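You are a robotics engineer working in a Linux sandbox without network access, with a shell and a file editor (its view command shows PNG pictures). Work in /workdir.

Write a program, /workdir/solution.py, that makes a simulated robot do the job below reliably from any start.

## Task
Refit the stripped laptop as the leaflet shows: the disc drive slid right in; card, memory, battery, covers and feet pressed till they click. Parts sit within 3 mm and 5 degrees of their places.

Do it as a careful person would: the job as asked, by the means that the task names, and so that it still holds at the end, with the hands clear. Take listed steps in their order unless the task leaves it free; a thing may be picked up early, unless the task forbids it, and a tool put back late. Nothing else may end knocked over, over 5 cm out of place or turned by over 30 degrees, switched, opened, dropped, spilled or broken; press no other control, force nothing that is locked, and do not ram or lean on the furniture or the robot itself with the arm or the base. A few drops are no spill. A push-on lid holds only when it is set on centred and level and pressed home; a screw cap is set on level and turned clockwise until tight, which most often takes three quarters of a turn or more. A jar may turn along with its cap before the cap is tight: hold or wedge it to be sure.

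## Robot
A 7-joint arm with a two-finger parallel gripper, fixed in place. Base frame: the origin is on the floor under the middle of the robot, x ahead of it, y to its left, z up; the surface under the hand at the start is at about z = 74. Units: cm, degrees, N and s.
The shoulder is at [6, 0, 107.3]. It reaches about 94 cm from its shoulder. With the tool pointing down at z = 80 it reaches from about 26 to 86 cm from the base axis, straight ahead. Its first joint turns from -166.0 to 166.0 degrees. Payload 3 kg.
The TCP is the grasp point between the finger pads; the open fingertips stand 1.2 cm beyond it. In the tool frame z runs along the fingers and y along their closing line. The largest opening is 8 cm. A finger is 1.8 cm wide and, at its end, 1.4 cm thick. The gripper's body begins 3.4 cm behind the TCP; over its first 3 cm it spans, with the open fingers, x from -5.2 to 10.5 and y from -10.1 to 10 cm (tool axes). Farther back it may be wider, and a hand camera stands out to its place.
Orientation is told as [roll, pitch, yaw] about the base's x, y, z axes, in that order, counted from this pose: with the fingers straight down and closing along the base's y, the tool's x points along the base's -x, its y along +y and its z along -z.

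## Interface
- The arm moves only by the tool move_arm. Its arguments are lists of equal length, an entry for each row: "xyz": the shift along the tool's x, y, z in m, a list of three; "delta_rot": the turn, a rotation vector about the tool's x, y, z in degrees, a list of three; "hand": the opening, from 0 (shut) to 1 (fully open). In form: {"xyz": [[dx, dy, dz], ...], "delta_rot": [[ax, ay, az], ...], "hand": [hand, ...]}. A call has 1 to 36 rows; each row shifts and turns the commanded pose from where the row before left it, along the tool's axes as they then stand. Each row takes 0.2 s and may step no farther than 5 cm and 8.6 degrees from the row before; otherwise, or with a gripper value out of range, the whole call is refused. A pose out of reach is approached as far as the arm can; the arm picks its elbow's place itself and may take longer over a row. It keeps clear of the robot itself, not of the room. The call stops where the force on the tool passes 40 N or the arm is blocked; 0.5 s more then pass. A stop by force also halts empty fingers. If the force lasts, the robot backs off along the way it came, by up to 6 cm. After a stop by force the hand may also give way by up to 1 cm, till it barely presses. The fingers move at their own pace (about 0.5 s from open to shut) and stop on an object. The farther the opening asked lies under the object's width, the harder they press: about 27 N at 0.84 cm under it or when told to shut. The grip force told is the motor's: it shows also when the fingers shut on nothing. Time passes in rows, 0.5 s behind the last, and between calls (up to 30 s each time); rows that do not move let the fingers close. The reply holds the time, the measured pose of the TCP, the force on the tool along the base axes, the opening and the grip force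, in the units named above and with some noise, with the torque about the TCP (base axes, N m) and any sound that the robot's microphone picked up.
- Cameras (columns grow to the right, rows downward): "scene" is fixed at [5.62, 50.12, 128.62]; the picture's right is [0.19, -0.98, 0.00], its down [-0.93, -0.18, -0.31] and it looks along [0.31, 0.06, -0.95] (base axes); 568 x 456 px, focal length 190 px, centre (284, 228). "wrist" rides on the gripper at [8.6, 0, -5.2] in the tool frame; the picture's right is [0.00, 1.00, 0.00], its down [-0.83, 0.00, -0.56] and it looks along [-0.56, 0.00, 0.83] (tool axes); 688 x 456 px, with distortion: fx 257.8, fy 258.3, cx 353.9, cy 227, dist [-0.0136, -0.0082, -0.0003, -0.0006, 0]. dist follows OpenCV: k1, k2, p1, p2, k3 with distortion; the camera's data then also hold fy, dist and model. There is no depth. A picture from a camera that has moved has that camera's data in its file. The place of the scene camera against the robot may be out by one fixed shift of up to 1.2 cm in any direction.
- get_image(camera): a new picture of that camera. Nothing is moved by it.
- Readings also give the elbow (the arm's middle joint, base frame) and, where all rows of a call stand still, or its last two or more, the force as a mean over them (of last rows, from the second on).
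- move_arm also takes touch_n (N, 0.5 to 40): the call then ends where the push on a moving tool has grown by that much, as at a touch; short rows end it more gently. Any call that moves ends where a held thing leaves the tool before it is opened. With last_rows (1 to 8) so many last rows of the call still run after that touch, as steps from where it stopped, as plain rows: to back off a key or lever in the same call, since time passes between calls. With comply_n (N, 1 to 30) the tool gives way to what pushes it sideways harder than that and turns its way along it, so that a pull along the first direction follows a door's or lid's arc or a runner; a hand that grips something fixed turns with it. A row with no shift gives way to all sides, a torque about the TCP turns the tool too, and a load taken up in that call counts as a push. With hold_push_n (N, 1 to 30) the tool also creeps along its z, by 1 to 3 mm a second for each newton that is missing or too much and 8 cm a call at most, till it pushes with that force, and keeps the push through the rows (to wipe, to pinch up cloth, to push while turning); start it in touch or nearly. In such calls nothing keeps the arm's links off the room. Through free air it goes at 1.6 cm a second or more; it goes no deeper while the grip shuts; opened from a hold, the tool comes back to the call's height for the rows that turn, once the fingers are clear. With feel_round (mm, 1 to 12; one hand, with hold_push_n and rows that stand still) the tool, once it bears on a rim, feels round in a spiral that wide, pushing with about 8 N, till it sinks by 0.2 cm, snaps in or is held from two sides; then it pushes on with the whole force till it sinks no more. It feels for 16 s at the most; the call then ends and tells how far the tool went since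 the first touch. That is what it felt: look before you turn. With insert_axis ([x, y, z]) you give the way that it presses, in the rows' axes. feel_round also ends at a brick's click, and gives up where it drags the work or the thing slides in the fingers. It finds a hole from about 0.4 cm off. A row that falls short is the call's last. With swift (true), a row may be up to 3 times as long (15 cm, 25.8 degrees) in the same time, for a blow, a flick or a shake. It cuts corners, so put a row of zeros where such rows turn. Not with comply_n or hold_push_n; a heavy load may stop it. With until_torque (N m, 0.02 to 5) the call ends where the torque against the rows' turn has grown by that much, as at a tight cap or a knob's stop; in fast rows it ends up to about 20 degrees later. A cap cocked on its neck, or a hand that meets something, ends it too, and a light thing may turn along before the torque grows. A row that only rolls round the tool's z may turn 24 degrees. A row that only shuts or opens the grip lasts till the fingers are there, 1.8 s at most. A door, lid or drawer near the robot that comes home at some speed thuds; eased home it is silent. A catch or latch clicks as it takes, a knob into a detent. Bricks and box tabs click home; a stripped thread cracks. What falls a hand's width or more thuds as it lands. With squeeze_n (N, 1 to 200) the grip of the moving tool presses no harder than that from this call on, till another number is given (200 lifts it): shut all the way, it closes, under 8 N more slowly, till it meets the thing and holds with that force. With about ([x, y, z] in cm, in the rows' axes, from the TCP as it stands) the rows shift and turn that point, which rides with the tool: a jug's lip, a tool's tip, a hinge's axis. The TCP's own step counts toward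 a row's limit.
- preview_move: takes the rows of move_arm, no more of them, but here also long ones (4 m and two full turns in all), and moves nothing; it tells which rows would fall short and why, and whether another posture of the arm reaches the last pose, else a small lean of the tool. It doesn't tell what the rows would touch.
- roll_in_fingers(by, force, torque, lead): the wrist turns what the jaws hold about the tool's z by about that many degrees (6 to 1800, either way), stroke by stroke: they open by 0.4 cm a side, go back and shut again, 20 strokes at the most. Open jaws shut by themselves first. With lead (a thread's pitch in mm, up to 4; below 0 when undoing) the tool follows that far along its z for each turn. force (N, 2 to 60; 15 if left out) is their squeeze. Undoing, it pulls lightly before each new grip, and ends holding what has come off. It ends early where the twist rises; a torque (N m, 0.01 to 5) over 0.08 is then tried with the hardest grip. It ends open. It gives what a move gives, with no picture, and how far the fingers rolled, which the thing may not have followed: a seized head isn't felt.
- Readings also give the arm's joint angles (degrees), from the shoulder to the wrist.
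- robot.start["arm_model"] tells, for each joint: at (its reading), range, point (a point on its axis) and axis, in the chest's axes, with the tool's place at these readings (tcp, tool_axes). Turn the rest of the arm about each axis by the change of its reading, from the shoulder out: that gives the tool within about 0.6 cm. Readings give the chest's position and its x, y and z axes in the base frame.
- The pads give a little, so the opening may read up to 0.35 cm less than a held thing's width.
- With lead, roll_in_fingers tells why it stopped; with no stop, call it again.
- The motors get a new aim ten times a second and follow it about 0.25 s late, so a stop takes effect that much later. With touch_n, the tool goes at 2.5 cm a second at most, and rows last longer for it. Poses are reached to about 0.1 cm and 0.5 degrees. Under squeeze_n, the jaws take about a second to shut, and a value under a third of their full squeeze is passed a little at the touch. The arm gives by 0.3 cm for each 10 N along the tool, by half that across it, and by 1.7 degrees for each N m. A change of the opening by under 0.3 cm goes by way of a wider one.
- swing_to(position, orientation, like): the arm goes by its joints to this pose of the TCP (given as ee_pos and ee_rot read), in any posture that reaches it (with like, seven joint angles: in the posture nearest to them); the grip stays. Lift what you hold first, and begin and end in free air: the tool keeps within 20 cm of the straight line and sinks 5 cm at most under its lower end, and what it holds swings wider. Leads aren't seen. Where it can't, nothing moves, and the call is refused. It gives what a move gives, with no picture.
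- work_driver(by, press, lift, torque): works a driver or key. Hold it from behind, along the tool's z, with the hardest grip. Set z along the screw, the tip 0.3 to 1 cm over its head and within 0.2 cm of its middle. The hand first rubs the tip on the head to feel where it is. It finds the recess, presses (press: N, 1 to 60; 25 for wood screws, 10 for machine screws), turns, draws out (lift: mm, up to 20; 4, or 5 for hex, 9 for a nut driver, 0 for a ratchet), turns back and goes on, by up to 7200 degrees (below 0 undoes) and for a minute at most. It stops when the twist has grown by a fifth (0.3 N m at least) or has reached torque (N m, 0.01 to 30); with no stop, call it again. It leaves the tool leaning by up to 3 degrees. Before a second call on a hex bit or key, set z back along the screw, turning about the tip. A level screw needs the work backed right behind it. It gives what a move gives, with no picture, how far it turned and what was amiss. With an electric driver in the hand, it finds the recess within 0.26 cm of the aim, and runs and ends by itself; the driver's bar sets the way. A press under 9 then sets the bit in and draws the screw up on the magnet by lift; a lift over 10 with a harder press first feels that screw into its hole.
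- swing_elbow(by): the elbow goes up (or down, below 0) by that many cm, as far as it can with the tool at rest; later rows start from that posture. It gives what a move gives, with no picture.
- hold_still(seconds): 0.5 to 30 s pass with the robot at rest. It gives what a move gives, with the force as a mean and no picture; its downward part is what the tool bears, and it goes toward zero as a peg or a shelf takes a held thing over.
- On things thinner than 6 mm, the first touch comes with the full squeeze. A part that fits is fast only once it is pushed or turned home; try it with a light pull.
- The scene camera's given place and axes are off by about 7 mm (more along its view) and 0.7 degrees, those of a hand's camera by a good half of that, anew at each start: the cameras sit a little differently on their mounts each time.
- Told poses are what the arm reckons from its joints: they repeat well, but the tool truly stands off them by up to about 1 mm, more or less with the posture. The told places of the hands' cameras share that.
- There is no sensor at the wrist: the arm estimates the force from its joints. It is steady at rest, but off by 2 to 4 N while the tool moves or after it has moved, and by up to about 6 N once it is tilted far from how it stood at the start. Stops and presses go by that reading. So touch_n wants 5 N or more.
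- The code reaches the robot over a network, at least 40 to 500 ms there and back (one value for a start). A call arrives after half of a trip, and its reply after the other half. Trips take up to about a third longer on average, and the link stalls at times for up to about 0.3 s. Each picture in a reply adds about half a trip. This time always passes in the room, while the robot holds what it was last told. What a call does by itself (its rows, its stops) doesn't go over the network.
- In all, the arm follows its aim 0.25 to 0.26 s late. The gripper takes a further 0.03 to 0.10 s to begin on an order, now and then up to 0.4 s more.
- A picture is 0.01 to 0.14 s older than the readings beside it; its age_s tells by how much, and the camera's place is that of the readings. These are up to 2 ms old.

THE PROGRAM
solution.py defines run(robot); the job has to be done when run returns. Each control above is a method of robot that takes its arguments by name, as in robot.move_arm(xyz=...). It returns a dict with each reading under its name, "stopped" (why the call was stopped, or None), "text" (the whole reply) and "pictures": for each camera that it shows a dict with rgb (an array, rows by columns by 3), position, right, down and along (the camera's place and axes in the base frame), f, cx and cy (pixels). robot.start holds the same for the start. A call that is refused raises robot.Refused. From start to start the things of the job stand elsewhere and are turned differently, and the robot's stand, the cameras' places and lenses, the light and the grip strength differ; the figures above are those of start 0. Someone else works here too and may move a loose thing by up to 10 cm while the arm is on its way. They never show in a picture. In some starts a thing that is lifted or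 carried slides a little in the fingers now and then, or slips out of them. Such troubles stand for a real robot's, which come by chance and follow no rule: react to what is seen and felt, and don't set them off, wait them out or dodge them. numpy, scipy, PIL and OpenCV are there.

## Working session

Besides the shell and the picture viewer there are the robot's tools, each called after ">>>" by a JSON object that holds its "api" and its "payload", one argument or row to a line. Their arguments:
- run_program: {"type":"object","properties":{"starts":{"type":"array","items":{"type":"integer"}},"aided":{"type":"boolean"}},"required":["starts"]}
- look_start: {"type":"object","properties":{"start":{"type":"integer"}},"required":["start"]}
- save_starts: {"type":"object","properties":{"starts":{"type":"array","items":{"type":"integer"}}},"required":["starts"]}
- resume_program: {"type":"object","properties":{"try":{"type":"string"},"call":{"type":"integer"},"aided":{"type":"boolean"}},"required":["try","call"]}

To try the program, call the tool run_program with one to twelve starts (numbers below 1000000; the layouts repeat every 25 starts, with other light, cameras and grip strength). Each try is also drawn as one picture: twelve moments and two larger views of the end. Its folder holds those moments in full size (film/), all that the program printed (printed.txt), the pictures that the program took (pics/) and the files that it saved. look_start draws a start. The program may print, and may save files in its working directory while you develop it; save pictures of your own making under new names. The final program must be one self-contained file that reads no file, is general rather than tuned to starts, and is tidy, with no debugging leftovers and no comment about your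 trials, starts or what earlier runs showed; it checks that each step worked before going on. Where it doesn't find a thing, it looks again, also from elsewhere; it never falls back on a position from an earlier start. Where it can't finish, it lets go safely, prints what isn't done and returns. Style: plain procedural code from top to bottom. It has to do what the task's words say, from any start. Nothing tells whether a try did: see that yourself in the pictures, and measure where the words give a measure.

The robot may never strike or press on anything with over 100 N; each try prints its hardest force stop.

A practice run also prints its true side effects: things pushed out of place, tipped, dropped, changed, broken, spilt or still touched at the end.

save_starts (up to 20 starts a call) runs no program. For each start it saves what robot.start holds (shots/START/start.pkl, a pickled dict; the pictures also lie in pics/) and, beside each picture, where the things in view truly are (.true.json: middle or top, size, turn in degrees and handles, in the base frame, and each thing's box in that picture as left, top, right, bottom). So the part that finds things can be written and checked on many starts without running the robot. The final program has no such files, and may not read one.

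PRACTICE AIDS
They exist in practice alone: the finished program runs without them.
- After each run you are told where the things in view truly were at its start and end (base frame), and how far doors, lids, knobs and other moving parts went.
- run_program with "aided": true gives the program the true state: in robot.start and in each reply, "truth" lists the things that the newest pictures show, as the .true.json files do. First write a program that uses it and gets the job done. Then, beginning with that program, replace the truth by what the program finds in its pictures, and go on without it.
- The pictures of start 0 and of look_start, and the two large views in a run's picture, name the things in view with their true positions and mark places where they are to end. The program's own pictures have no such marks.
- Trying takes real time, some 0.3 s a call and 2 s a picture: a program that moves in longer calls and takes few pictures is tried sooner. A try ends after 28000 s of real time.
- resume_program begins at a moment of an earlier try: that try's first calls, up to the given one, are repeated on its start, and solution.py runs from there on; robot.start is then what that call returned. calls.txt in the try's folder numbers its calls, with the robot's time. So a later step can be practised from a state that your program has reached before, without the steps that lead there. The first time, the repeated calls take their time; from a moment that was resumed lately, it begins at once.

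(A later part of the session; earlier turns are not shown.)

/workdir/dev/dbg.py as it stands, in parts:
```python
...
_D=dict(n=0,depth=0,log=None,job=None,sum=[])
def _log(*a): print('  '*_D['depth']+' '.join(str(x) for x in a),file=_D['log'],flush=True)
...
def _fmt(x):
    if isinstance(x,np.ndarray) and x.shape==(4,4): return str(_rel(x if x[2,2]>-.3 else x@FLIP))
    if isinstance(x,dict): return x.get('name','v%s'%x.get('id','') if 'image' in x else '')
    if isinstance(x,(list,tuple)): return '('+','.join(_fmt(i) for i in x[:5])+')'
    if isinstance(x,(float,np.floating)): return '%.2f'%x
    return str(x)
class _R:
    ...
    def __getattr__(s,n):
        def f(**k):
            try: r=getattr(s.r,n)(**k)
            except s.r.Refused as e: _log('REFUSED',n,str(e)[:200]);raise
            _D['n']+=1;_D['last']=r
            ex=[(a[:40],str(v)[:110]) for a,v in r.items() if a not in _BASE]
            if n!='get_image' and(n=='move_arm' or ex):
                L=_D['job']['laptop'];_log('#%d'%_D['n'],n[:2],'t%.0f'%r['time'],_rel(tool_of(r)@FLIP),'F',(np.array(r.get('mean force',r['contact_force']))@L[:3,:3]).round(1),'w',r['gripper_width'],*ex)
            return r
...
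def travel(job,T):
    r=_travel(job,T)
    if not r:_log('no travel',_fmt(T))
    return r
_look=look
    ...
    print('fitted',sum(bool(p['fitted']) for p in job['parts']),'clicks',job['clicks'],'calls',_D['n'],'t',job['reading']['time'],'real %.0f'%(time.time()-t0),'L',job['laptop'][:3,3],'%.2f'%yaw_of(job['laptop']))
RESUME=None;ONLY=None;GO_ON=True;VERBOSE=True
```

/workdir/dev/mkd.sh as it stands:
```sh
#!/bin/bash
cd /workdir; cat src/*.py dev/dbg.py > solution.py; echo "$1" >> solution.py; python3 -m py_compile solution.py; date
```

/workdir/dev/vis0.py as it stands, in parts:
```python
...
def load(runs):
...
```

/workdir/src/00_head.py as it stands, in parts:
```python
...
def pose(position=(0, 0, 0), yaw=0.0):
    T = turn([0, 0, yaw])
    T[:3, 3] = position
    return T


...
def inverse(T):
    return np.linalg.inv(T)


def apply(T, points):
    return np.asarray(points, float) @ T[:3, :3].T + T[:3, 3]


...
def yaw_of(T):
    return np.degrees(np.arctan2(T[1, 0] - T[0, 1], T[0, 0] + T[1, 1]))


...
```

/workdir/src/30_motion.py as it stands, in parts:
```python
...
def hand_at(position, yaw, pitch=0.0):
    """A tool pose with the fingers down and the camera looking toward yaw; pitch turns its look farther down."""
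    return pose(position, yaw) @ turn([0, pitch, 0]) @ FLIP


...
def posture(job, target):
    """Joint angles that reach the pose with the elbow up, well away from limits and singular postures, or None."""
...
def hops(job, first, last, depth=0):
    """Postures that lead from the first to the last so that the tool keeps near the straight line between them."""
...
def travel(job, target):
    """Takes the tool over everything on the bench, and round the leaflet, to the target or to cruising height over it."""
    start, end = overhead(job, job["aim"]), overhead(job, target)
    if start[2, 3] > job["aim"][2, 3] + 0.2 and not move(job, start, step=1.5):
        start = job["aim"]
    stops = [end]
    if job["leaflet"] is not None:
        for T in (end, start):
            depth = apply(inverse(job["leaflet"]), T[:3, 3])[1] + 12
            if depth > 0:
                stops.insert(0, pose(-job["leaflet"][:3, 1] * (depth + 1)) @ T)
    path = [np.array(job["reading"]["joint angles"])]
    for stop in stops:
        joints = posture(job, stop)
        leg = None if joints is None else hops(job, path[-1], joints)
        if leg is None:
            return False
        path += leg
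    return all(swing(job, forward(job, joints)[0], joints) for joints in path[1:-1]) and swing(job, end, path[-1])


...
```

```bash
cd /workdir && grep -v "no travel" runs/013_start21/log.txt | grep -i "stopped\|refus\|reach" | head -5 | cut -c1-300; sed -n 20,30p runs/013_start21/calls.txt; python3 - <<'EOF'
s=open('src/30_motion.py').read()
s=s.replace("""        for T in (end, start):
            depth = apply(inverse(job["leaflet"]), T[:3, 3])[1] + 12
            if depth > 0:
                stops.insert(0, pose(-job["leaflet"][:3, 1] * (depth + 1)) @ T)
""","""        behind = pose(yaw=yaw_of(job["leaflet"]))[:3, 1]
        for T in (end, start):
            depth = (T - job["leaflet"])[:3, 3] @ behind + 12
            if depth > 0:
                stops.insert(0, pose(-behind * (depth + 1)) @ T)
""")
open('src/30_motion.py','w').write(s)
s=open('dev/dbg.py').read()
s=s.replace("""    if not r:_log('no travel',_fmt(T))
""","""    _D['nt']=0 if r else _D.get('nt',0)+1
    if not r:_log('no travel',_fmt(T),job['reading']['stopped'],job['reading']['joint angles'])
    if _D['nt']>8: raise SystemExit('too many failed travels')
""")
s=s.replace("""            _D['n']+=1;_D['last']=r
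""","""            _D['n']+=1;_D['last']=r
            if time.time()-_D['t0']>LIMIT: raise SystemExit('time limit')
""").replace("sum=[])","sum=[],t0=time.time())").replace("RESUME=None;","LIMIT=900;RESUME=None;")
s=s.replace("""if a not in _BASE]
""","""if a not in _BASE]+([r['stopped'][:80]] if r.get('stopped') and n!='move_arm' else [])
""")
open('dev/dbg.py','w').write(s)
EOF
python3 - <<'EOF'
exec(open('/workdir/dev/eng.py').read())
job=pickle.load(open('runs/013_start21/job0_56.pkl','rb'))
print(job['reading']['joint angles'],yaw_of(job['leaflet']))
T=job['laptop']@hand_at([-28,6,14],130,10);q=posture(job,T);print(q)
t=time.time();print(hops(job,np.array(job['reading']['joint angles']),q),time.time()-t)
EOF
```

```text
20 27.6 s get_image
21 30.5 s swing_to
22 31.7 s swing_to
23 33.0 s move_arm
24 34.5 s swing_to
25 35.8 s move_arm
26 37.4 s swing_to
27 38.7 s swing_to
28 40.5 s move_arm
29 42.3 s swing_to
30 43.6 s swing_to
[-4.5, -1.0, 27.0, 172.7, 6.2, 8.1, 5.7] -91.50856814545959
[ 40.21  23.63   0.   114.4    0.13  52.     0.43]
[array([ 19.35,   8.02,  13.5 , 147.32,  -2.  ,  29.81,   9.25]), array([ 40.21,  23.63,   0.  , 114.4 ,   0.13,  52.  ,   0.43])] 0.010298967361450195
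```

```bash
cd /workdir && rm -rf runs/013_start21/v*.pkl; dev/mkd.sh "TRIES=1;LIMIT=600"
```

```text
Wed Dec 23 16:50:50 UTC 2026
```

>>> {"api": "run_program", "payload": {
  "starts": [21],
  "aided": true
}}

```text
start 21: the program crashed; ended at 930 s after 662 calls; force stops 0; side effects: lap foot1 is still touched; picture: runs/014_start21/film.png
truly, at the start (base frame, cm): laptop processor middle [31.2, -14.4, 75.5], turned -89.0 degrees; heat pipe middle [58.7, 40.3, 75.9], turned -90.0 degrees; laptop fan middle [31.3, -22.5, 75.8], turned -90.0 degrees; small solid-state disk middle [40.7, -29.2, 75.7], turned 0.0 degrees; slim disc drive middle [36.5, 37.1, 76.2], turned -90.0 degrees; wireless card middle [31.3, -30.0, 75.5], turned -90.0 degrees; laptop memory stick middle [40.1, -14.6, 75.4], turned -84.0 degrees; laptop memory stick middle [40.6, -21.9, 75.4], turned -99.0 degrees; long battery pack middle [36.1, 58.1, 75.1], turned -157.0 degrees; vented bay cover middle [49.7, 37.2, 75.8], turned -90.0 degrees; plain bay cover middle [56.6, -21.5, 75.8], turned -92.0 degrees; push-in foot middle [33.0, -36.9, 74.8], turned -137.0 degrees; push-in foot middle [47.8, -18.9, 75.1], turned 180.0 degrees; stripped laptop middle [43.5, 9.0, 75.6], turned -90.0 degrees
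truly, at the end (base frame, cm): small solid-state disk middle [40.6, -29.2, 75.7], turned 0.0 degrees; slim disc drive middle [39.8, 19.5, 76.1], turned -90.0 degrees; wireless card middle [43.0, 18.7, 77.4], turned -120.0 degrees; long battery pack middle [52.4, 8.9, 76.4], turned -90.0 degrees; vented bay cover middle [44.5, 2.4, 77.5], turned -90.0 degrees; plain bay cover middle [36.3, 2.4, 77.6], turned -90.0 degrees; push-in foot middle [52.1, -4.5, 77.7], turned -91.0 degrees; push-in foot middle [47.7, -18.9, 80.5], turned 180.0 degrees; stripped laptop middle [43.4, 9.0, 75.6], turned -90.0 degrees
0 processor 38 OK grip put_ insp:[ 0.04  0.01  0.05  0.19 -0.96 -0.42]
1 fan 85 OK grip put_ insp:[-0.01  0.02  0.01 -1.88 -0.69 -0.42]
2 heat pipe 127 OK grip put_ insp:[ 0.02 -0.01  0.06 -0.01 -0.01  0.18]
3 card 173 FAILED grip put_:False set_
4 memory 199 FAILED grip put_ insp:[-0.02 -0.02  0.18 -0.26  0.18  0.04] pres:False
5 memory 240 FAILED grip put_ insp:[-0.04 -0.01  0.08 -0.35 -0.    0.06] pres:False
6 disk 274 FAILED grip put_:False
7 drive 298 OK grip star:None push:None
8 vented cover 368 FAILED grip put_ insp:[ 0.02 -0.02  0.02 -0.1  -0.17 -0.06] pres:False
9 plain cover 419 FAILED grip put_ insp:[ 0.11  0.04  0.44  0.68  0.18 -0.08] pres:False
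10 battery 465 FAILED grip put_ insp:[-0.08 -0.03  0.62  0.76 -0.96  0.06] pres:False
11 foot 558 FAILED grip put_ insp:[ -0.04  -0.3    0.16 -24.69   0.21  -0.79]
time limit
```

```bash
cd /workdir; sed -n '1,/===== 4/p' runs/014_start21/log.txt | cut -c1-230 | sed 's/  */ /g'
```

```text
find_laptop
 #6 mo t10 [ 6.98 -2.99 9. -0.3 0. 13.17] F [-1.4 -1.1 -0.9] w 7.99
 #9 mo t14 [ 5.02 -2.04 8.96 0.2 0.1 96.57] F [-0.3 -0.3 -0.5] w 7.99
 #12 mo t18 [ 0.96 -3. 9. 0. 0. -176.93] F [0.2 1.7 0.8] w 7.99
 #16 mo t24 [ -0.03 0.04 15.04 0.11 19.96 103.46] F [-0.6 1.2 -1.1] w 7.99
-> find_laptop True
survey
 #19 mo t28 [ 0. 5.96 13.99 0.1 0.18 101.73] F [-0.3 0.6 -0.2] w 7.99
 -> find_leaflet True
 #23 mo t34 [-28.04 5.98 14.04 -0.11 9.98 130.43] F [-1.1 -0.3 -2. ] w 7.99
 #26 mo t38 [-44.02 -8.01 14.01 0.18 15.08 150.9 ] F [-1. -0.4 -1.4] w 7.99
 #30 mo t43 [ -3.25 -5.63 13.96 -0.09 25.08 111.25] F [0.3 1.5 0.7] w 7.99
 #34 mo t48 [33.03 -8.02 14.02 0.21 19.99 50.89] F [-0.9 -0.8 0.9] w 7.99
 #37 mo t51 [32.95 9.02 14.04 -0.08 7.98 62.63] F [-0. -0.1 -1.1] w 7.99
 -> find_leaflet True
 pin drive ([-28.12 -7.11 1.45 -0.05 0.36 0.04],0.74) 
 pin vented cover ([-28.21 6.13 1.3 -0.23 -0.3 0.02],0.88) 
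 pin processor ([ 23.39 -12.31 1.35 -0.51 -0.25 0.56],0.87) 
 pin fan ([ 31.49 -12.15 1.27 -0.08 1.73 90.11],0.85) 
 pin heat pipe ([-36.49 14.53 1.28 -0.23 -0.96 -1.12],0.72) 
 pin card ([ 39.01 -12.14 1.33 -0.79 -0.58 -0.22],0.83) 
 pin memory ([30.86 -2.86 1.26 -0.09 -0. -8.93],0.80) 
 pin memory ([23.59 -3.38 1.31 -0.05 0.12 6.13],0.80) 
 pin disk ([38.21 -2.69 1.26 -0.11 0.13 90.02],0.83) 
 pin plain cover ([30.5 13.28 1.28 -0.89 -0.05 -2.04],0.83) 
 pin battery ([-49.05 -7.5 0.12 1.85 -0.74 -67.42],0.84) 
 pin foot ([ 29.47 -20.47 1.35 -0.01 90.13 179.24],0.47) 
 pin foot ([ 45.92 -10.5 -0.1 0.03 0.17 132.94],0.68) 
 pin foot ([-61.89 -20.08 1.34 0.02 89.96 124.83],0.27) 
 pin foot ([ -48.56 -18.41 0.15 -0.03 0.01 -125.97],0.26) 
 pin foot ([-55.82 1.87 1.36 -0.03 89.98 97.57],0.30) 
 pin foot ([-58.83 -19.82 1.36 -0.01 89.98 136.83],0.24) 
 pin foot ([ -31.86 -20.91 0.98 89.96 0.02 -161.81],0.23) 
 pin foot ([ -1.33 -21.08 -0.09 -0.07 0. 93.33],0.42) 
 pin foot ([ 29.47 -20.47 1.35 -0.01 90.13 179.24],0.47) 
 pin foot ([-61.89 -20.08 1.34 0.02 89.96 124.83],0.27) 
 pin foot ([ -48.56 -18.41 0.15 -0.03 0.01 -125.97],0.26) 
 pin foot ([-55.82 1.87 1.36 -0.03 89.98 97.57],0.30) 
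 pin foot ([-58.83 -19.82 1.36 -0.01 89.98 136.83],0.24) 
 pin foot ([ -31.86 -20.91 0.98 89.96 0.02 -161.81],0.23) 
 pin foot ([ -1.33 -21.08 -0.09 -0.07 0. 93.33],0.42) 
 pin foot ([ -45. -17.49 1.34 -0.02 90. -158.1 ],0.32) 
-> survey (v17,v7,v10,v13,v20)
parts 
 processor [ 23.39 -12.31 1.35 -0.51 -0.25 0.56] 
 fan [ 31.49 -12.15 1.27 -0.08 1.73 90.11] 
 heat pipe [-36.49 14.53 1.28 -0.23 -0.96 -1.12] 
 card [ 39.01 -12.14 1.33 -0.79 -0.58 -0.22] 
 memory [30.86 -2.86 1.26 -0.09 -0. -8.93] 
 memory [23.59 -3.38 1.31 -0.05 0.12 6.13] 
 disk [38.21 -2.69 1.26 -0.11 0.13 90.02] 
 drive [-28.12 -7.11 1.45 -0.05 0.36 0.04] 
 vented cover [-28.21 6.13 1.3 -0.23 -0.3 0.02] 
 plain cover [30.5 13.28 1.28 -0.89 -0.05 -2.04] 
 battery [-49.05 -7.5 0.12 1.85 -0.74 -67.42] 
 foot [ 45.92 -10.5 -0.1 0.03 0.17 132.94] 
 foot [ 29.47 -20.47 1.35 -0.01 90.13 179.24]
===== 0 processor call 38
locate processor
 #41 mo t83 [26.39 -7.13 7.5 -0.08 0.2 20.43] F [ 0.9 -0.3 0.2] w 7.99
 #44 mo t87 [ 26.35 -7.1 7.49 -0.1 0.08 100.43] F [ 0.8 1.4 -0.7] w 7.99
 pin processor ([ 23.42 -12.29 1.36 -0.24 0.26 0.55],0.67) (v42,v45)
-> locate (v42,v45)
grasp (0, '[ 23.64 -12.28 2.75 -0.24 10.26 0.53]', 5.3, 'lift', np.float64(0.0))
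grip processor [ 9.09 -43.17 -72.62 0.01 9.98 90.23] 3.50 5.30
 #47 mo t92 [ 24.05 -12.32 4.95 -0.27 10.11 0.65] F [0.5 0.1 0.4] w 5.29
 -> refit ([ 23.43 -12.33 1.36 -0.24 0.27 0.75],0.80)
 #49 mo t94 [ 23.91 -12.43 4.32 -0.27 10.11 0.65] F [ 1.7 -0.3 0.5] w 5.29
 #50 mo t95 [ 23.91 -12.27 4.34 -0.27 10.11 0.65] F [0.9 0.6 1.1] w 5.29
 #51 mo t96 [ 23.92 -12.28 4.34 0.02 10.51 0.63] F [0.6 0.5 0.8] w 5.29
 #52 mo t96 [ 23.97 -12.33 4.33 -0.18 10.21 1.05] F [0.3 0.9 0.6] w 5.29
 #53 mo t99 [ 23.7 -12.33 2.72 -0.18 10.21 0.95] F [ 1.8 -0.4 0.4] w 5.29
 #54 mo t100 [ 23.66 -12.33 2.73 -0.18 10.31 0.95] F [2.2 0.1 0.5] w 5.29
 #55 mo t101 [ 23.63 -12.35 2.74 -0.18 10.21 0.95] F [ 1.9 -0.4 0.7] w 3.38
-> grip True
#56 mo t103 [ 23.61 -12.34 5.22 -0.18 10.31 0.95] F [ 0.4 0.2 -0.5] w 3.38
held [-0.04 -0.02 -1.41 -0.35 -8.9 -0. ] yaw 0.0 s 0.41 at [ 23.43 -12.45 3.83 -0.49 1.31 1.06] v57 True
put_in processor
 #58 mo t104 [ 23.64 -12.35 7.55 -0.18 10.31 0.95] F [-0.2 -1.4 -0.7] w 3.38
 held [-0.08 -0.01 -1.42 0.01 -8.19 0. ] yaw -0.2 s 0.44 at [ 0.83 1.1 6.13 0.42 0.67 -0.32] v61 True
 laptop [43.4 8.9 74.01] -90.15 s 0.84 (v61) True
 #62 mo t110 [ 1.14 1.2 4.86 -0.1 8.2 0.26] F [0.7 0. 0.8] w 3.38
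 #63 mo t110 [ 1.06 1.22 4.86 -0.1 8.2 0.36] F [0.6 0.3 0.8] w 3.38
 held [-0.06 -0.01 -1.42 -0.31 -8.74 0. ] yaw -0.1 s 0.46 at [ 0.86 1.11 3.47 -0.4 -0.58 0.25] v64 True
 laptop [43.39 8.9 74.03] -90.09 s 0.83 (v64) True
 #65 mo t112 [1.08 1.22 4.84 0.1 8.6 0.29] F [-0.1 0.4 0.6] w 3.38
 #66 mo t113 [ 1.13 1.18 4.82 0.4 8.9 -0.14] F [ 0.1 0.5 -0.3] w 3.38
 #67 mo t114 [ 1.03 1.23 4.83 0.4 8.9 -0.04] F [ 0.5 0.6 -0.9] w 3.38
 #68 mo t114 [1.04 1.23 4.92 0.1 8.5 0.39] F [-0.4 0.6 -0.6] w 3.38
 #69 mo t118 [1.03 1.19 3.53 0.1 8.5 0.39] F [-0.2 -0. 1.5] w 3.38 ('stopped in row 12', "the force on the tool changed by as much as was asked; the commanded pose now lies on the row's line, as far a")
 #70 mo t119 [1.08 1.23 4.86 0.2 8.8 0.18] F [-0.6 -0.5 0.9] w 3.38
 held [-0.04 0. -1.43 -0.74 -8.27 0. ] yaw -0.2 s 0.86 at [ 0.91 1.13 3.46 -0.46 0.42 0. ] v71 True
 laptop [43.4 8.92 74.03] -90.11 s 0.82 (v71) True
 #72 mo t120 [1.04 1.31 4.86 0.69 8.5 0.16] F [ 0. -1.3 0.5] w 3.38
 #73 mo t121 [1.05 1.31 4.86 0.69 8.5 0.16] F [ 0.1 -1.4 0.4] w 3.38
 #74 mo t122 [1.06 1.17 4.84 0.8 7.8 0.15] F [ 0.2 -1.3 0.3] w 3.38
 #75 mo t123 [1.04 1.26 4.84 0.69 8.5 0.16] F [ 0.8 -0.3 0.8] w 3.38
 #76 mo t126 [1.03 1.26 3.4 0.69 8.5 0.16] F [-0.8 1. 2. ] w 3.38 ('stopped in row 12', "the force on the tool changed by as much as was asked; the commanded pose now lies on the row's line, as far a")
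 #77 mo t128 [1.02 1.26 3.4 0.69 8.5 0.16] F [-0.7 1. 1.6] w 3.78
 #78 mo t130 [1.34 1.26 5.59 0.69 8.5 0.16] F [-0.4 0.2 0.3] w 3.78
-> put_in True
inspect processor
 #79 mo t131 [1.32 1.22 7.5 0.69 8.5 0.16] F [ 0.7 -1. -0.4] w 3.78
 #81 mo t134 [ 0.77 1.17 7.47 0. 0. 52.01] F [2.3 1.1 0.2] w 7.99
 #84 mo t139 [ 0.82 1.19 7.46 -0. -0.1 152.01] F [ 0.3 0. -0.4] w 7.99
 laptop [43.45 8.94 74.02] -90.23 s 0.74 (v82,v85) True
 -> refit ([ 0.84 1.21 2.01 0.19 -0.96 -0.42],0.74)
 -> refit ([ 0.81 1.16 2.29 -0.53 -1.15 0.34],0.41)
 -> refit ([ 0.82 1.22 2.03 1.72 0.09 -0.33],0.70)
 -> refit ([ 0.8 1.2 2.09 -4.16 1.1 -1.35],0.48)
 -> refit ([0.83 1.16 2.12 0.21 6.98 0.43],0.54)
 -> refit ([ 0.83 1.21 2.02 0.43 -1.17 0.04],0.73)
-> inspect [ 0.04 0.01 0.05 0.19 -0.96 -0.42]
===== 1 fan call 85
locate fan
 #88 mo t144 [ 31.46 -12.13 7.51 -0. 0.2 8.63] F [-0.1 0.3 0.9] w 7.99
 #91 mo t149 [ 31.45 -12.15 7.48 -0.1 -0.1 88.23] F [ 0.5 -0.8 -0.2] w 7.99
 pin fan ([ 31.54 -12.14 1.23 0.68 0.71 90.16],0.81) (v89,v92)
-> locate (v89,v92)
grasp (0, '[ 31.56 -12.33 3.2 0.68 -9.29 90.1 ]', 6.6, 'lift', np.float64(0.04))
grip fan [ 9.32 -43.41 -72.05 -0. -10. -179.77] 4.80 6.60
 #95 mo t155 [ 31.59 -12.65 5.39 0.69 -9.3 89.98] F [0.6 1.5 0.4] w 6.59
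 -> refit ([ 31.55 -12.17 1.23 -0.7 0.68 0.32],0.57)
 #97 mo t156 [ 31.6 -12.65 4.75 0.69 -9.3 89.98] F [ 1. 0.1 -0.3] w 6.59
 #98 mo t157 [ 31.6 -12.62 4.76 0.69 -9.3 90.48] F [ 1.4 0.1 -0.4] w 6.59
 #99 mo t159 [ 31.64 -12.34 3.22 0.69 -9.3 90.48] F [-0.5 -0. -0.6] w 6.59
 #100 mo t160 [ 31.63 -12.34 3.23 0.69 -9.3 90.48] F [-0.4 0.2 -0.4] w 6.59
 #101 mo t161 [ 31.59 -12.39 3.11 0.69 -9.3 89.98] F [-0.2 -0.5 -0.1] w 6.59
 #102 mo t162 [ 31.48 -12.34 3.25 0.69 -9.3 89.98] F [-0.3 0.2 -0.4] w 6.59
 #103 mo t163 [ 31.62 -12.33 3.23 0.69 -9.3 90.48] F [-0.7 0.3 0.5] w 6.59
 #104 mo t165 [ 31.62 -12.33 3.24 0.69 -9.3 90.48] F [-0.5 0. 0.2] w 4.67
-> grip True
#105 mo t166 [ 31.58 -12.33 5.73 0.79 -9.3 90.49] F [-0.2 -0.8 -1.9] w 4.67
held [-0.07 0. -2.02 -0.69 9.01 -0. ] yaw -89.8 s 0.56 at [ 31.57 -12.08 3.72 0.31 0.05 0.68] v106 True
put_in fan
 #107 mo t168 [ 31.58 -12.34 7.48 0.69 -9.3 90.48] F [-0.5 -1.5 -0.7] w 4.67
 held [-0.05 -0. -2.05 -0.87 8.55 0. ] yaw -89.8 s 0.59 at [11.4 0.38 5.49 0.65 -0.25 0.12] v109 True
 laptop [43.49 8.93 74.04] -90.27 s 0.79 (v109) True
 #110 mo t172 [11.41 0.17 5.49 0.89 -8.8 89.94] F [-0.8 -0.8 -2.5] w 4.67
 held [-0.05 0.01 -2.05 -0.92 8.6 0. ] yaw -89.7 s 0.51 at [11.41 0.43 3.45 0.18 -0.05 0.24] v111 True
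 laptop [43.5 8.94 74.04] -90.23 s 0.83 (v111) True
 #112 mo t173 [11.41 0.13 5.5 0.89 -8.8 89.9 ] F [-0.8 -0.5 -2.7] w 4.67
 #113 mo t174 [11.49 0.09 5.48 1.09 -8.4 89.41] F [-0.2 -0.4 -1. ] w 4.67
 #114 mo t175 [11.49 0.11 5.47 0.99 -8.4 89.5 ] F [-0.2 -0.5 -1.4] w 4.67
 #115 mo t176 [11.38 0.18 5.47 0.79 -8.8 89.99] F [ 0.2 -0.3 -1.4] w 4.67
 #116 mo t179 [11.36 0.25 3.71 0.79 -8.9 89.99] F [-0.7 -0. -0.2] w 4.67
 #117 mo t180 [11.36 0.25 3.7 0.79 -8.9 89.99] F [-0.6 -0.1 -0. ] w 5.08
 #118 mo t182 [11.36 -0.11 5.79 0.79 -8.8 89.99] F [ 0. -0.2 -0.7] w 5.08
-> put_in True
inspect fan
 #119 mo t183 [11.43 -0.15 7.44 0.79 -8.8 89.99] F [-0.5 -0. -0.9] w 5.08
 #123 mo t190 [11.35 0.39 7.47 -0.1 -0.1 36.63] F [-0. -0.7 0.2] w 7.99
 #126 mo t194 [ 11.42 0.4 7.43 -0. -0.2 136.43] F [ 0.7 -0.1 -0.4] w 7.99
 laptop [43.5 8.94 74.01] -90.26 s 0.79 (v124,v127) True
 -> refit ([11.39 0.42 1.71 -1.88 -0.7 -0.42],0.76)
 -> refit ([11.37 0.45 1.88 1.26 1.04 0.3 ],0.51)
 -> refit ([11.36 0.43 1.78 5.17 0.7 0.32],0.49)
 -> refit ([11.38 0.41 1.72 -2.11 -0.65 -0.33],0.76)
 -> refit ([11.32 0.39 1.82 -1.32 5.1 1.06],0.48)
 -> refit ([11.4 0.41 1.74 -1.91 -1.65 -0.55],0.74)
-> inspect [-0.01 0.02 0.01 -1.88 -0.69 -0.42]
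===== 2 heat pipe call 127
locate heat pipe
 #130 mo t200 [-31.44 15.01 12.02 0. 9. 87.46] F [-1.1 -0.2 -0.9] w 7.99
 #133 mo t204 [-31.38 15.01 11.96 0. 9. 167.76] F [ 0.1 -2.4 0.5] w 7.99
 pin heat pipe ([-36.53 14.42 1.31 -0.2 0.43 0.21],0.76) (v131,v134)
-> locate (v131,v134)
grasp (0, '[ -36.01 14.43 3.13 0.2 -0.43 -179.79]', 5.4, 'lift', np.float64(0.0))
grip heat pipe [ 9.13 -42.95 -72.18 0. 0. -89.74] 3.60 5.40
 #136 mo t208 [ -36.02 14.41 5.38 0.3 -0.2 -179.64] F [ 1.5 -0.7 0.7] w 5.37
 -> refit ([-36.52 14.4 1.31 -0.2 0.44 0.17],0.45)
 #138 mo t210 [ -35.95 14.33 4.68 0.3 -0.2 -179.64] F [ 0.9 -1.5 0.4] w 5.37
 #139 mo t211 [-36. 14.5 4.83 -0. -0.6 179.86] F [ 1.7 -1.6 0.5] w 5.37
 #140 mo t212 [ -36.07 14.4 4.69 -0. -0.6 -179.64] F [ 1.8 -1.3 0.3] w 5.37
 #141 mo t212 [ -36.01 14.36 4.72 0.3 -0.2 -179.64] F [ 1.1 -1. 0.5] w 5.37
 #142 mo t215 [ -36. 14.36 3.09 0.3 -0.2 -179.64] F [ 0.9 -1.6 0.7] w 5.37
 #143 mo t216 [ -36. 14.36 3.12 0.3 -0.2 -179.64] F [ 1. -1.6 0.6] w 5.37
 #144 mo t216 [-35.93 14.44 3.13 -0. -0.6 179.76] F [ 1.6 -1.6 0.2] w 5.37
 #145 mo t217 [ -36.11 14.41 3.12 -0. -0.6 -179.64] F [ 2.8 -1.6 -0.4] w 5.37
 #146 mo t218 [ -36.02 14.36 3.25 0.3 -0.2 -179.64] F [ 1.8 -0.8 -0.6] w 5.37
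 #147 mo t220 [ -35.98 14.42 3.23 0.6 -0.4 -179.64] F [ 1.4 -1.3 -0.2] w 3.54
-> grip True
#148 mo t222 [ -35.94 14.37 5.66 0.6 -0.5 -179.64] F [ 1.2 -0.3 -1.4] w 3.54
held [ 0.49 0.07 -1.64 0.05 -1.58 0. ] yaw -179.4 s 0.48 at [-36.51 14.24 4.02 -0.72 2.05 0.9 ] v149 True
put_in heat pipe
 #150 mo t226 [ -35.96 14.41 7.5 0.6 -0.5 -179.64] F [-0.7 -0.1 -1.6] w 3.54
 held [ 0.52 0. -1.86 0.26 -2.28 -0. ] yaw 180.0 s 0.50 at [ 0.66 1.22 5.59 -0.43 0.61 -0.67] v153 True
 laptop [43.44 8.97 74.01] -90.27 s 0.78 (v153) True
 #154 mo t235 [ 1.18 1.28 5.29 -0.3 1.9 179.77] F [ 0.6 -1.7 -1.3] w 3.51
 #155 mo t237 [ 1.26 1.1 5.34 -0.5 2.5 -179.72] F [0.9 0. 0.4] w 3.51
 #156 mo t238 [ 1.32 1.29 5.34 -0.1 2.2 179.77] F [1.5 0.6 0.4] w 3.51
 #157 mo t238 [ 1.22 1.16 5.32 -0.4 2.5 -179.62] F [ 0.9 0.8 -0.8] w 3.51
 held [ 0.52 0. -1.85 0.5 -2.34 0. ] yaw 180.0 s 0.60 at [ 0.76 1.11 3.41 -0.15 -0.19 0.24] v158 True
 laptop [43.46 8.98 74. ] -90.32 s 0.78 (v158) True
 #159 mo t240 [ 1.23 1.14 5.31 -0.4 2.5 -179.67] F [ 1.2 0.7 -0.6] w 3.51
 #160 mo t241 [ 1.29 1.24 5.3 -0.4 2.4 179.83] F [ 0.4 0.8 -0.9] w 3.51
 #161 mo t242 [ 1.21 1.19 5.37 -0.6 2. 179.73] F [-0.8 -0.7 -1.2] w 3.51
 #162 mo t243 [ 1.2 1.23 5.35 -0.4 2.4 -179.67] F [-0.5 -0.8 -1.3] w 3.51
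 #163 mo t246 [ 1.21 1.25 3.66 -0.4 2.7 -179.77] F [-0.1 -0. 1.2] w 3.51
 #164 mo t247 [ 1.22 1.23 3.68 -0.4 2.6 -179.67] F [-0.7 -0.1 -0.1] w 3.51
 #165 mo t248 [ 1.23 1.23 3.68 -0.4 2.6 -179.77] F [ 0.2 -0.7 -0.7] w 3.92
 #166 mo t250 [ 1.11 1.2 5.83 -0.4 2.6 -179.67] F [-0.3 0.1 -0.9] w 3.92
-> put_in True
inspect heat pipe
 #167 mo t251 [ 1.15 1.17 7.52 -0.4 2.6 -179.77] F [ 0.1 0.5 -0.9] w 3.92
 #169 mo t256 [ 5.89 1.82 7.53 0.2 0.1 44.92] F [ 1. -0.8 0.2] w 7.99
 #172 mo t261 [ 5.93 1.83 7.5 0.1 0.1 144.82] F [ 0.3 0.5 -1.9] w 7.99
 laptop [43.45 8.94 74.02] -90.25 s 0.76 (v170,v173) True
 -> refit ([ 0.82 1.19 1.76 -0.01 -0.01 0.18],0.64)
 -> refit ([0.87 1.16 2.07 0.36 0.31 0.58],0.37)
 -> refit ([ 0.81 1.18 1.79 0.17 -0.38 0.03],0.60)
 -> refit ([ 0.85 1.16 1.84 -4.58 -0.46 0.32],0.53)
 -> refit ([ 0.83 1.15 1.83 -0.88 0.15 0.34],0.64)
 -> refit ([ 0.83 1.21 1.8 1.14 -1.42 0.25],0.47)
-> inspect [ 0.02 -0.01 0.06 -0.01 -0.01 0.18]
===== 3 card call 173
locate card
 #176 mo t267 [ 39.03 -12.09 7.52 0. 0.1 0.15] F [ 0.6 0.6 -2.1] w 7.99
 #179 mo t271 [ 39.04 -12.07 7.52 0. 0.2 79.95] F [ 0.3 -0.1 -0.4] w 7.99
 pin card ([ 39.06 -12.1 1.34 -0.77 -0.36 -0.09],0.91) (v177,v180)
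-> locate (v177,v180)
grasp (0, '[ 39.05 -12.5 2.83 -0.36 -19.23 89.97]', 4.5, 'lift', np.float64(0.0))
grip card [ 9.56 -43.41 -72.53 -0. -20. -179.75] 2.70 4.50
 #182 mo t277 [ 38.99 -13.2 4.97 -0.38 -19.3 89.88] F [ 0.9 -1.4 -1.4] w 4.48
 -> refit ([ 39.05 -12.08 1.34 -0.76 -0.35 -0.14],0.86)
 #184 mo t278 [ 39.01 -12.98 4.38 -0.38 -19.3 89.88] F [ 0.5 -1.1 -0.5] w 4.48
 #185 mo t279 [ 39. -13. 4.37 -0.38 -19.3 89.88] F [ 0.6 -1.2 -0.5] w 4.48
 #186 mo t281 [ 39.05 -12.45 2.82 -0.38 -19.3 89.88] F [-0.3 -1.2 -0.2] w 4.48
 #187 mo t282 [ 39.06 -12.46 2.83 -0.38 -19.3 89.88] F [-0.1 -1.2 -0.5] w 4.48
 #188 mo t284 [ 39.06 -12.46 2.83 -0.38 -19.3 89.88] F [ 0.1 -1.1 -0.5] w 2.59
-> grip True
#189 mo t285 [ 39.01 -12.48 5.31 -0.38 -19.3 89.88] F [-0.2 -0.8 -1.6] w 2.59
held [-0.1 0.01 -1.51 -0.68 19.75 0. ] yaw -89.6 s 0.89 at [ 39.06 -12.08 3.86 -0.48 -1.06 0.11] v190 True
put_in card
 #191 mo t287 [ 39.01 -12.5 7.48 -0.38 -19.3 89.88] F [-1.2 -0.9 -2.2] w 2.59
 no travel [ 6.32 -0.72 3.65 0.68 -19.75 89.62] None [-21.2, 10.2, -23.4, 154.2, 83.9, 16.9, -124.8]
-> put_in False
set_aside card
 no travel [ -9.68 -0.92 4.73 0.68 -19.75 89.62] None [-21.2, 10.2, -23.4, 154.2, 83.9, 16.9, -124.8]
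 #196 mo t298 [ -9.84 -0.84 5.72 0.67 -19.5 59.77] F [0.3 0.2 0.3] w 2.59
 #197 mo t300 [ -9.88 -0.87 4.74 0.67 -19.5 59.77] F [ 0.8 -0.8 0. ] w 2.59
 #198 mo t302 [ -9.89 -0.87 4.75 0.67 -19.5 59.77] F [ 0.6 -0.5 0.4] w 3.38
 #199 mo t303 [-10.27 -1.56 6.86 0.67 -19.5 59.77] F [-0.4 -0.4 0.4] w 3.38
-> set_aside True
===== 4 memory call 199
```

View /workdir/runs/014_start21/film.png

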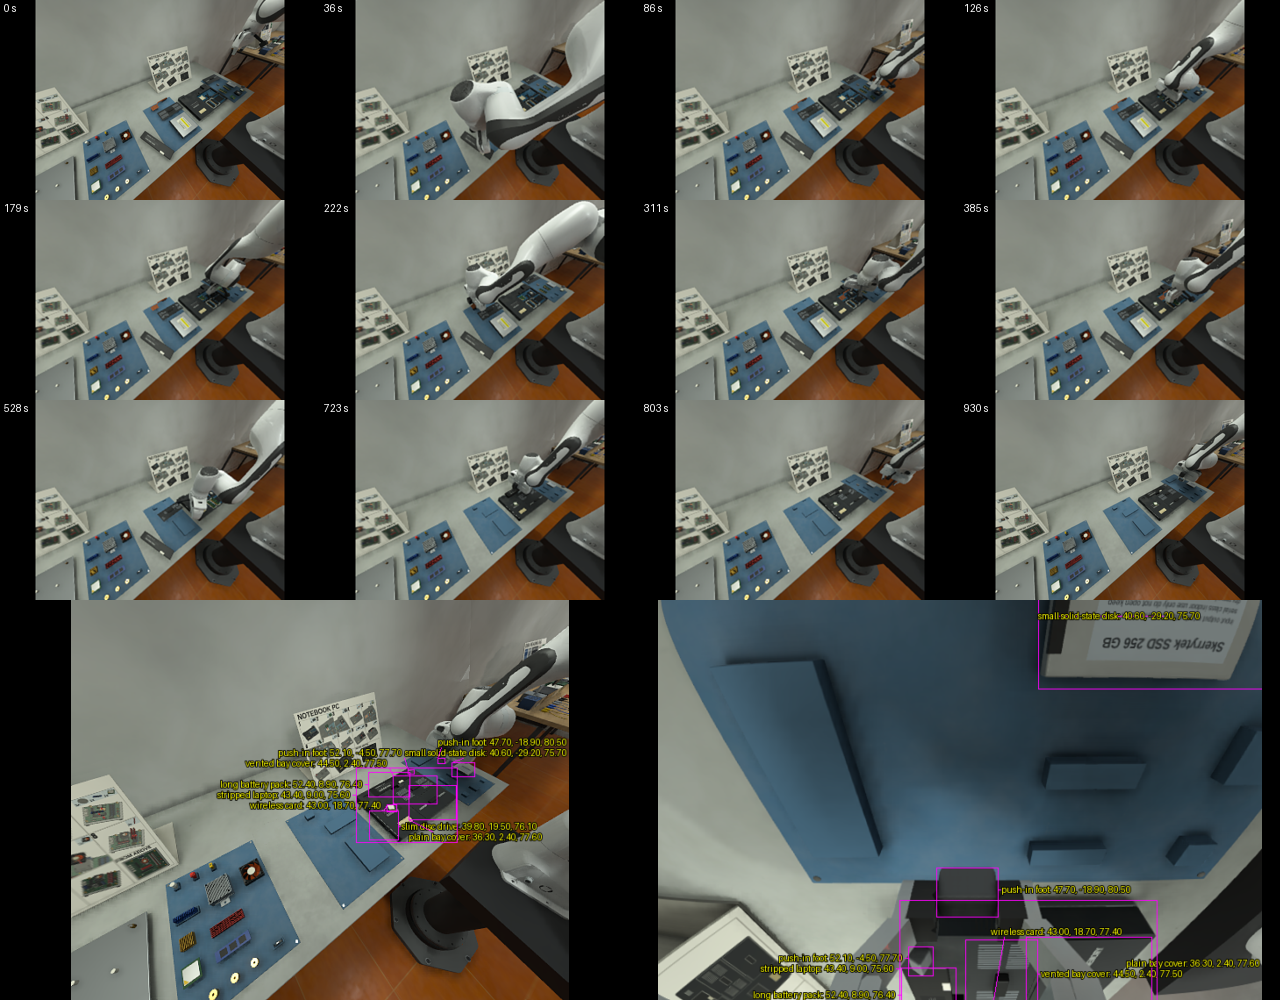

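```bash
cd /workdir && sed -n '/===== 4/,/===== 8/p' runs/014_start21/log.txt | grep -v "refit\|w 7.99" | cut -c1-170 | sed 's/  */ /g'
```

```text
===== 4 memory call 199
locate memory
 #200 mo t304 [-10.27 -1.54 7.5 0.67 -19.5 59.87] F [ 0.9 -0.5 1.3] w 3.38
 #206 mo t315 [30.91 -2.83 7.49 -0.1 -0.1 17.85] F [ 0.7 -0.6 -0.8] w 7.97
 #209 mo t319 [30.89 -2.81 7.48 0.2 -0.1 97.75] F [-1.1 -0.2 -0. ] w 7.97
 pin memory ([30.88 -2.89 1.33 -0.49 -0.13 -9.09],0.89) (v207,v210)
-> locate (v207,v210)
grasp (0, '[30.92 -2.67 2.72 -0.13 10.49 80.9 ]', 4.8, 'lift', np.float64(0.24))
grip memory [ 8.92 -43.42 -72.63 0. 10. -179.75] 3.00 4.80
 #212 mo t324 [31.02 -2.25 4.88 -0.2 10.7 80.97] F [-1.7 0.5 -0.9] w 4.78
 #214 mo t325 [30.97 -2.35 4.28 -0.2 10.7 80.97] F [-1.2 -1.4 -1. ] w 4.78
 #215 mo t327 [30.93 -2.58 2.7 -0.2 10.7 80.97] F [-0.2 -1.4 1.6] w 4.78
 #216 mo t328 [30.93 -2.58 2.71 -0.2 10.7 80.97] F [-0.2 -1.4 1.5] w 4.78
 #217 mo t330 [30.93 -2.58 2.7 -0.2 10.7 80.97] F [-0.1 -1.3 1.6] w 2.89
-> grip True
#218 mo t332 [30.93 -2.63 5.21 -0.2 10.7 80.97] F [-0.1 -0.2 -1.7] w 2.89
held [ 0.08 0.01 -1.44 -0.24 -10.82 0. ] yaw -90.6 s 0.77 at [30.88 -2.78 3.77 0.15 -0.46 -9.6 ] v219 True
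put_in memory
 #220 mo t333 [30.92 -2.6 7.46 -0.2 10.7 80.97] F [-0.6 0.1 -1.7] w 2.89
 held [ 0.08 0.01 -1.44 -0.33 -11.11 -0. ] yaw -90.5 s 0.86 at [ 5.25 -7.01 6.06 0.49 -0.23 -0.09] v223 True
 laptop [43.47 8.93 73.98] -90.21 s 0.84 (v223) True
 #224 mo t338 [ 5.21 -6.76 4.87 0.3 11. 90.48] F [-0.4 -0.2 0.5] w 2.89
 #225 mo t339 [ 5.21 -6.78 4.89 0.3 11.1 90.48] F [-0.1 -0. 0.4] w 2.89
 held [ 0.06 0.02 -1.43 -0.36 -10.8 -0. ] yaw -90.5 s 0.82 at [ 5.22 -7.01 3.47 -0.27 -0.02 -0.02] v226 True
 laptop [43.48 8.93 74. ] -90.14 s 0.85 (v226) True
 #227 mo t340 [ 5.2 -6.8 4.86 0.3 11.1 90.41] F [-0.2 -0. 0.5] w 2.89
 #228 mo t341 [ 5.29 -6.75 4.86 0.49 10.4 90.39] F [ 0.3 -0.2 0.6] w 2.89
 #229 mo t342 [ 5.19 -6.8 4.87 0.3 11.1 90.91] F [ 0.1 -0.4 0.2] w 2.89
 #230 mo t343 [ 5.18 -6.83 4.87 0.1 10.7 90.43] F [-0.4 -1.1 0. ] w 2.89
 #231 mo t345 [ 5.19 -6.81 3.98 0.1 10.6 90.43] F [-1.5 0.1 0.6] w 2.89
 #232 mo t347 [ 5.18 -6.81 3.98 0.4 10.5 90.5 ] F [-0.9 0.2 0.4] w 3.29
 #233 mo t349 [ 5.21 -6.36 6.14 0.4 10.5 90.5 ] F [-0.1 -1.2 -2.3] w 3.29
-> put_in True
inspect memory
 #234 mo t350 [ 5.2 -6.39 7.56 0.4 10.4 90.4 ] F [ 0.4 -2.6 -0.7] w 3.29
 laptop [43.44 8.93 74. ] -90.15 s 0.80 (v237,v240) True
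-> inspect [-0.02 -0.02 0.18 -0.26 0.18 0.04]
press memory
-> press False
===== 5 memory call 240
locate memory
 pin memory ([23.58 -3.38 1.35 -0.52 0.02 6.02],0.89) (v243,v246)
-> locate (v243,v246)
grasp (0, '[23.55 -3.15 2.75 0.02 10.52 96.02]', 4.8, 'lift', np.float64(0.0))
grip memory [ 8.83 -43.42 -72.6 0. 10. -179.85] 3.00 4.80
 #248 mo t371 [23.53 -2.7 4.91 0.2 10.4 95.93] F [-0.6 1.1 -1.2] w 4.78
 #250 mo t372 [23.53 -2.89 4.31 0.2 10.4 95.93] F [-0.2 0.8 -0.8] w 4.78
 #251 mo t374 [23.53 -3.14 2.71 0.2 10.4 96.03] F [-0. 0.5 -1.6] w 4.78
 #252 mo t376 [23.53 -3.14 2.72 0.2 10.4 95.93] F [-0.1 0.5 -1.5] w 4.78
 #253 mo t376 [23.55 -3.16 2.72 -0.2 10.7 95.87] F [-0. 0.2 -1.4] w 4.78
 #254 mo t377 [23.54 -3.14 2.84 0.1 10.4 96.44] F [ 0. -0.2 -0.5] w 4.78
 #255 mo t378 [23.54 -3.13 2.74 0.1 10.5 96.44] F [ 0.1 -0.1 -1.2] w 4.78
 #256 mo t380 [23.59 -3.15 2.75 0.1 10.5 96.04] F [ 0.3 -0.3 -0.9] w 2.89
-> grip True
#257 mo t382 [23.56 -3.18 5.2 0.1 10.5 96.04] F [-0.6 0.3 -1.7] w 2.89
held [ 0.13 0.01 -1.43 -0.4 -10.35 -0. ] yaw -90.2 s 0.78 at [23.59 -3.35 3.74 -0.13 -0.31 5.84] v258 True
put_in memory
 #259 mo t383 [23.58 -3.14 7.48 0.1 10.5 96.04] F [ 0.3 -0.5 -0.3] w 2.89
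 held [ 0.14 0.01 -1.44 -0.72 -10.35 0. ] yaw -90.3 s 0.83 at [ 0.6 -6.98 6.06 0.06 -0.23 0.06] v261 True
 laptop [43.45 8.93 74. ] -90.12 s 0.79 (v261) True
 #262 mo t387 [ 0.65 -6.88 4.88 0.49 10.3 90.28] F [-1.8 0.5 0.7] w 2.89
 held [ 0.15 0.01 -1.43 -1.07 -10.54 0. ] yaw -90.3 s 0.83 at [ 0.65 -7. 3.42 0.27 -0.59 0. ] v263 True
 laptop [43.47 8.91 74. ] -90.14 s 0.79 (v263) True
 #264 mo t388 [ 0.66 -6.89 4.89 1.19 10.4 90.33] F [-2.6 0.5 0.2] w 2.89
 #265 mo t391 [ 0.6 -6.83 3.77 1.19 10.4 90.43] F [-2.6 1.3 -1.6] w 2.89 ('heard', 'snap') ('stopped in row 10', "the force on the tool changed by as much as was as
 #266 mo t393 [ 0.59 -6.83 3.77 1.19 10.4 90.43] F [-1.6 0.6 0.3] w 3.27
 #267 mo t394 [ 0.67 -6.46 5.97 1.19 10.4 90.43] F [ 0.1 -1.4 -0.3] w 3.27
-> put_in True
inspect memory
 #268 mo t396 [ 0.67 -6.48 7.55 1.19 10.4 90.43] F [ 0.6 -1.6 -0.2] w 3.27
 laptop [43.44 8.94 74. ] -90.15 s 0.78 (v271,v274) True
-> inspect [-0.04 -0.01 0.08 -0.35 -0. 0.06]
press memory
-> press False
===== 6 disk call 274
locate disk
 pin disk ([38.21 -2.71 1.36 0.47 0.29 89.88],0.85) (v278,v281)
-> locate (v278,v281)
grasp (0, '[38.23 -2.49 3.22 0.48 10.29 89.93]', 7.2, 'lift', np.float64(0.4))
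grip disk [ 9.06 -43.2 -72.13 -0. 10. 90.15] 5.40 7.20
 #283 mo t418 [38.28 -2.09 5.44 0.4 10.3 89.82] F [ 0.6 0.3 -0.7] w 7.21
 #285 mo t419 [38.23 -2.16 4.81 0.4 10.3 89.82] F [ 0.1 0.1 -0.6] w 7.21
 #286 mo t420 [38.23 -2.15 4.83 0.4 10.3 89.82] F [-0. 0.2 -0.5] w 7.21
 #287 mo t421 [38.25 -2.3 4.73 0.4 10.3 89.82] F [-0.2 -0.4 0.1] w 7.21
 #288 mo t422 [38.21 -2.25 4.78 0.69 10.1 90.19] F [ 0. -0.9 0.2] w 7.21
 #289 mo t424 [38.15 -2.48 3.28 0.69 10.1 90.19] F [-0.4 0.9 -0.1] w 7.21
 #290 mo t425 [38.15 -2.49 3.27 0.69 10.1 90.19] F [-0.4 1. 0.2] w 7.21
 #291 mo t426 [38.24 -2.53 3.16 0.2 10.4 89.74] F [-0.9 0.7 -0.3] w 7.21
 #292 mo t427 [38.23 -2.55 3.27 0.2 10.4 89.64] F [-0.6 0.5 0.1] w 7.21
 #293 mo t428 [38.19 -2.52 3.17 0.69 10.1 90.19] F [-0.2 -0.6 -0.6] w 7.21
 #294 mo t429 [38.2 -2.5 3.22 0.69 10.1 90.19] F [ 0.1 -0.9 -1. ] w 5.29
-> grip True
#295 mo t431 [38.21 -2.48 5.69 0.69 10.1 90.19] F [ 0.5 -0.4 -2.1] w 5.29
held [ 0.13 -0.01 -1.86 -0.82 -9.99 0. ] yaw -0.4 s 0.76 at [38.24 -2.66 3.8 -0.17 0.12 89.8 ] v296 True
put_in disk
 #297 mo t433 [38.18 -2.5 7.46 0.69 10.1 90.19] F [ 0.2 1.1 -1.5] w 4.29
 #298 sw t434 [37.96 -2.44 7.48 0.69 10.1 88.99] F [-1.1 0.6 -0.8] w 0.0 the held thing left the tool; the commanded pose is now the measured one
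 no travel [11.8 -7.01 3.92 0.82 9.99 0.43] the held thing left the tool; the commanded pose is now the measured one [-37.9, 16.7, -0.9, 139.9, -10.0, 32.3, -28.8]
-> put_in False
===== 7 drive call 298
laptop [43.4 8.95 74. ] -90.25 s 0.74 (v303,v306) True
locate drive
 pin drive ([-28.07 -7.04 1.49 -0.48 -0.4 0.01],0.79) (v309,v312)
-> locate (v309,v312)
start_drive drive
 grip drive [ 16.49 -49.71 -72.67 0. 0. -179.75] 0.55 2.00
 #314 mo t458 [-34.53 -14.33 5.07 -0.4 0.5 90.05] F [ 1. -0.2 0.5] w 2.0
 #316 mo t459 [-34.48 -14.24 4.49 -0.4 0.5 90.05] F [ 0.9 -1. 0.7] w 2.0
 #317 mo t460 [-34.53 -14.33 4.36 -0.4 0.5 89.55] F [ 0.4 -1.4 1. ] w 2.0
 #318 mo t461 [-34.41 -14.32 4.41 0. 0.2 90.15] F [-0.1 -0.7 0.6] w 2.0
 #319 mo t462 [-34.44 -14.31 4.42 -0.4 0.5 89.55] F [ 0.7 -0.5 0.4] w 2.0
 #320 mo t464 [-34.39 -14.35 2.79 -0.4 0.5 89.65] F [1.2 0.5 1.7] w 2.0
 #321 mo t465 [-34.51 -14.29 2.83 -0.4 0.5 89.65] F [1. 0.1 1.4] w 2.0
 #322 mo t466 [-34.41 -14.37 2.8 -0.4 0.5 90.15] F [ 0.5 -0.3 0.4] w 2.0
 #323 mo t467 [-34.46 -14.33 2.79 0. 0.2 90.15] F [ 0.6 -0.5 0.5] w 2.0
 #324 mo t468 [-34.46 -14.31 2.83 -0.4 0.5 89.55] F [ 0.5 -0.6 0.4] w 2.0
 #325 mo t470 [-34.49 -14.28 2.91 -0.5 0.5 89.65] F [ 0.3 -0.8 0.9] w 0.43
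 -> grip True
 #326 mo t475 [-31.91 -10.94 4.07 0. 0.2 89.55] F [ 0.1 -0.6 -2.4] w 0.43
 held [ 7.37 -6.45 -1.34 0.09 -0.04 -0. ] yaw -89.6 s 0.46 at [-25.36 -3.65 2.65 -0.18 0.11 -0. ] v327 True
 #328 mo t478 [-30.69 -10.95 2.91 -0.1 -0.1 89.75] F [-0.8 0.4 0.6] w 0.43
 held [ 7.38 -6.38 -1.42 0.06 0.13 -0. ] yaw -89.1 s 0.87 at [-24.23 -3.64 1.52 -0.05 -0.04 0.61] v329 True
 #330 mo t479 [-30.42 -10.87 2.92 -0.1 0. 89.15] F [-0.1 -0.1 -0.5] w 0.43
 held [ 7.41 -6.36 -1.43 -0.02 0.16 -0. ] yaw -89.0 s 0.87 at [-23.9 -3.54 1.53 -0.09 -0.12 0.18] v331 True
 #332 mo t483 [-27.02 -10.91 2.92 0. 0. 89.15] F [-1.6 -0.2 -0.6] w 0.43
 #333 mo t485 [-27.03 -10.91 2.92 -0.1 0. 89.15] F [-1.7 -0.1 -0.4] w 1.92
 #334 mo t487 [-27.04 -10.94 5.08 -0.1 0. 89.15] F [-0.4 -0.6 -0.5] w 1.92
-> start_drive None
#335 mo t488 [-27. -10.99 7.41 -0.1 0. 89.15] F [ 0.1 -0.8 -1.3] w 1.92
laptop [43.39 8.98 74.02] -90.27 s 0.77 (v338,v341) True
locate drive
 pin drive ([-20.54 -3.62 1.47 -0.65 0.07 0.23],0.71) (v344,v347)
-> locate (v344,v347)
push_drive drive
 #353 mo t513 [-28.79 -3.58 4.81 -0.2 -0.1 0.07] F [-0. 0.1 1.2] w 1.19
 #354 mo t515 [-28.81 -3.61 3.05 -0.2 -0.1 0.07] F [-1. 0.2 -0.1] w 1.19
 #355 mo t521 [-18.67 -3.56 3.05 -0.2 -0.1 0.07] F [ 0.3 -0.4 0.4] w 1.19
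 #356 mo t523 [-18.08 -3.61 3.08 -0.2 -0.1 0.07] F [-0.3 0.4 -0.2] w 1.19
 #357 mo t524 [-18.83 -3.62 3.06 -0.2 -0.1 0.07] F [ 1. 0.9 -0.2] w 1.19
-> push_drive None
#358 mo t526 [-18.85 -3.6 7.47 -0.1 0. 0.07] F [ 2.1 -0.6 -0.6] w 1.19
laptop [43.39 8.92 74.01] -90.23 s 0.82 (v365,v368) True
===== 8 vented cover call 368
```

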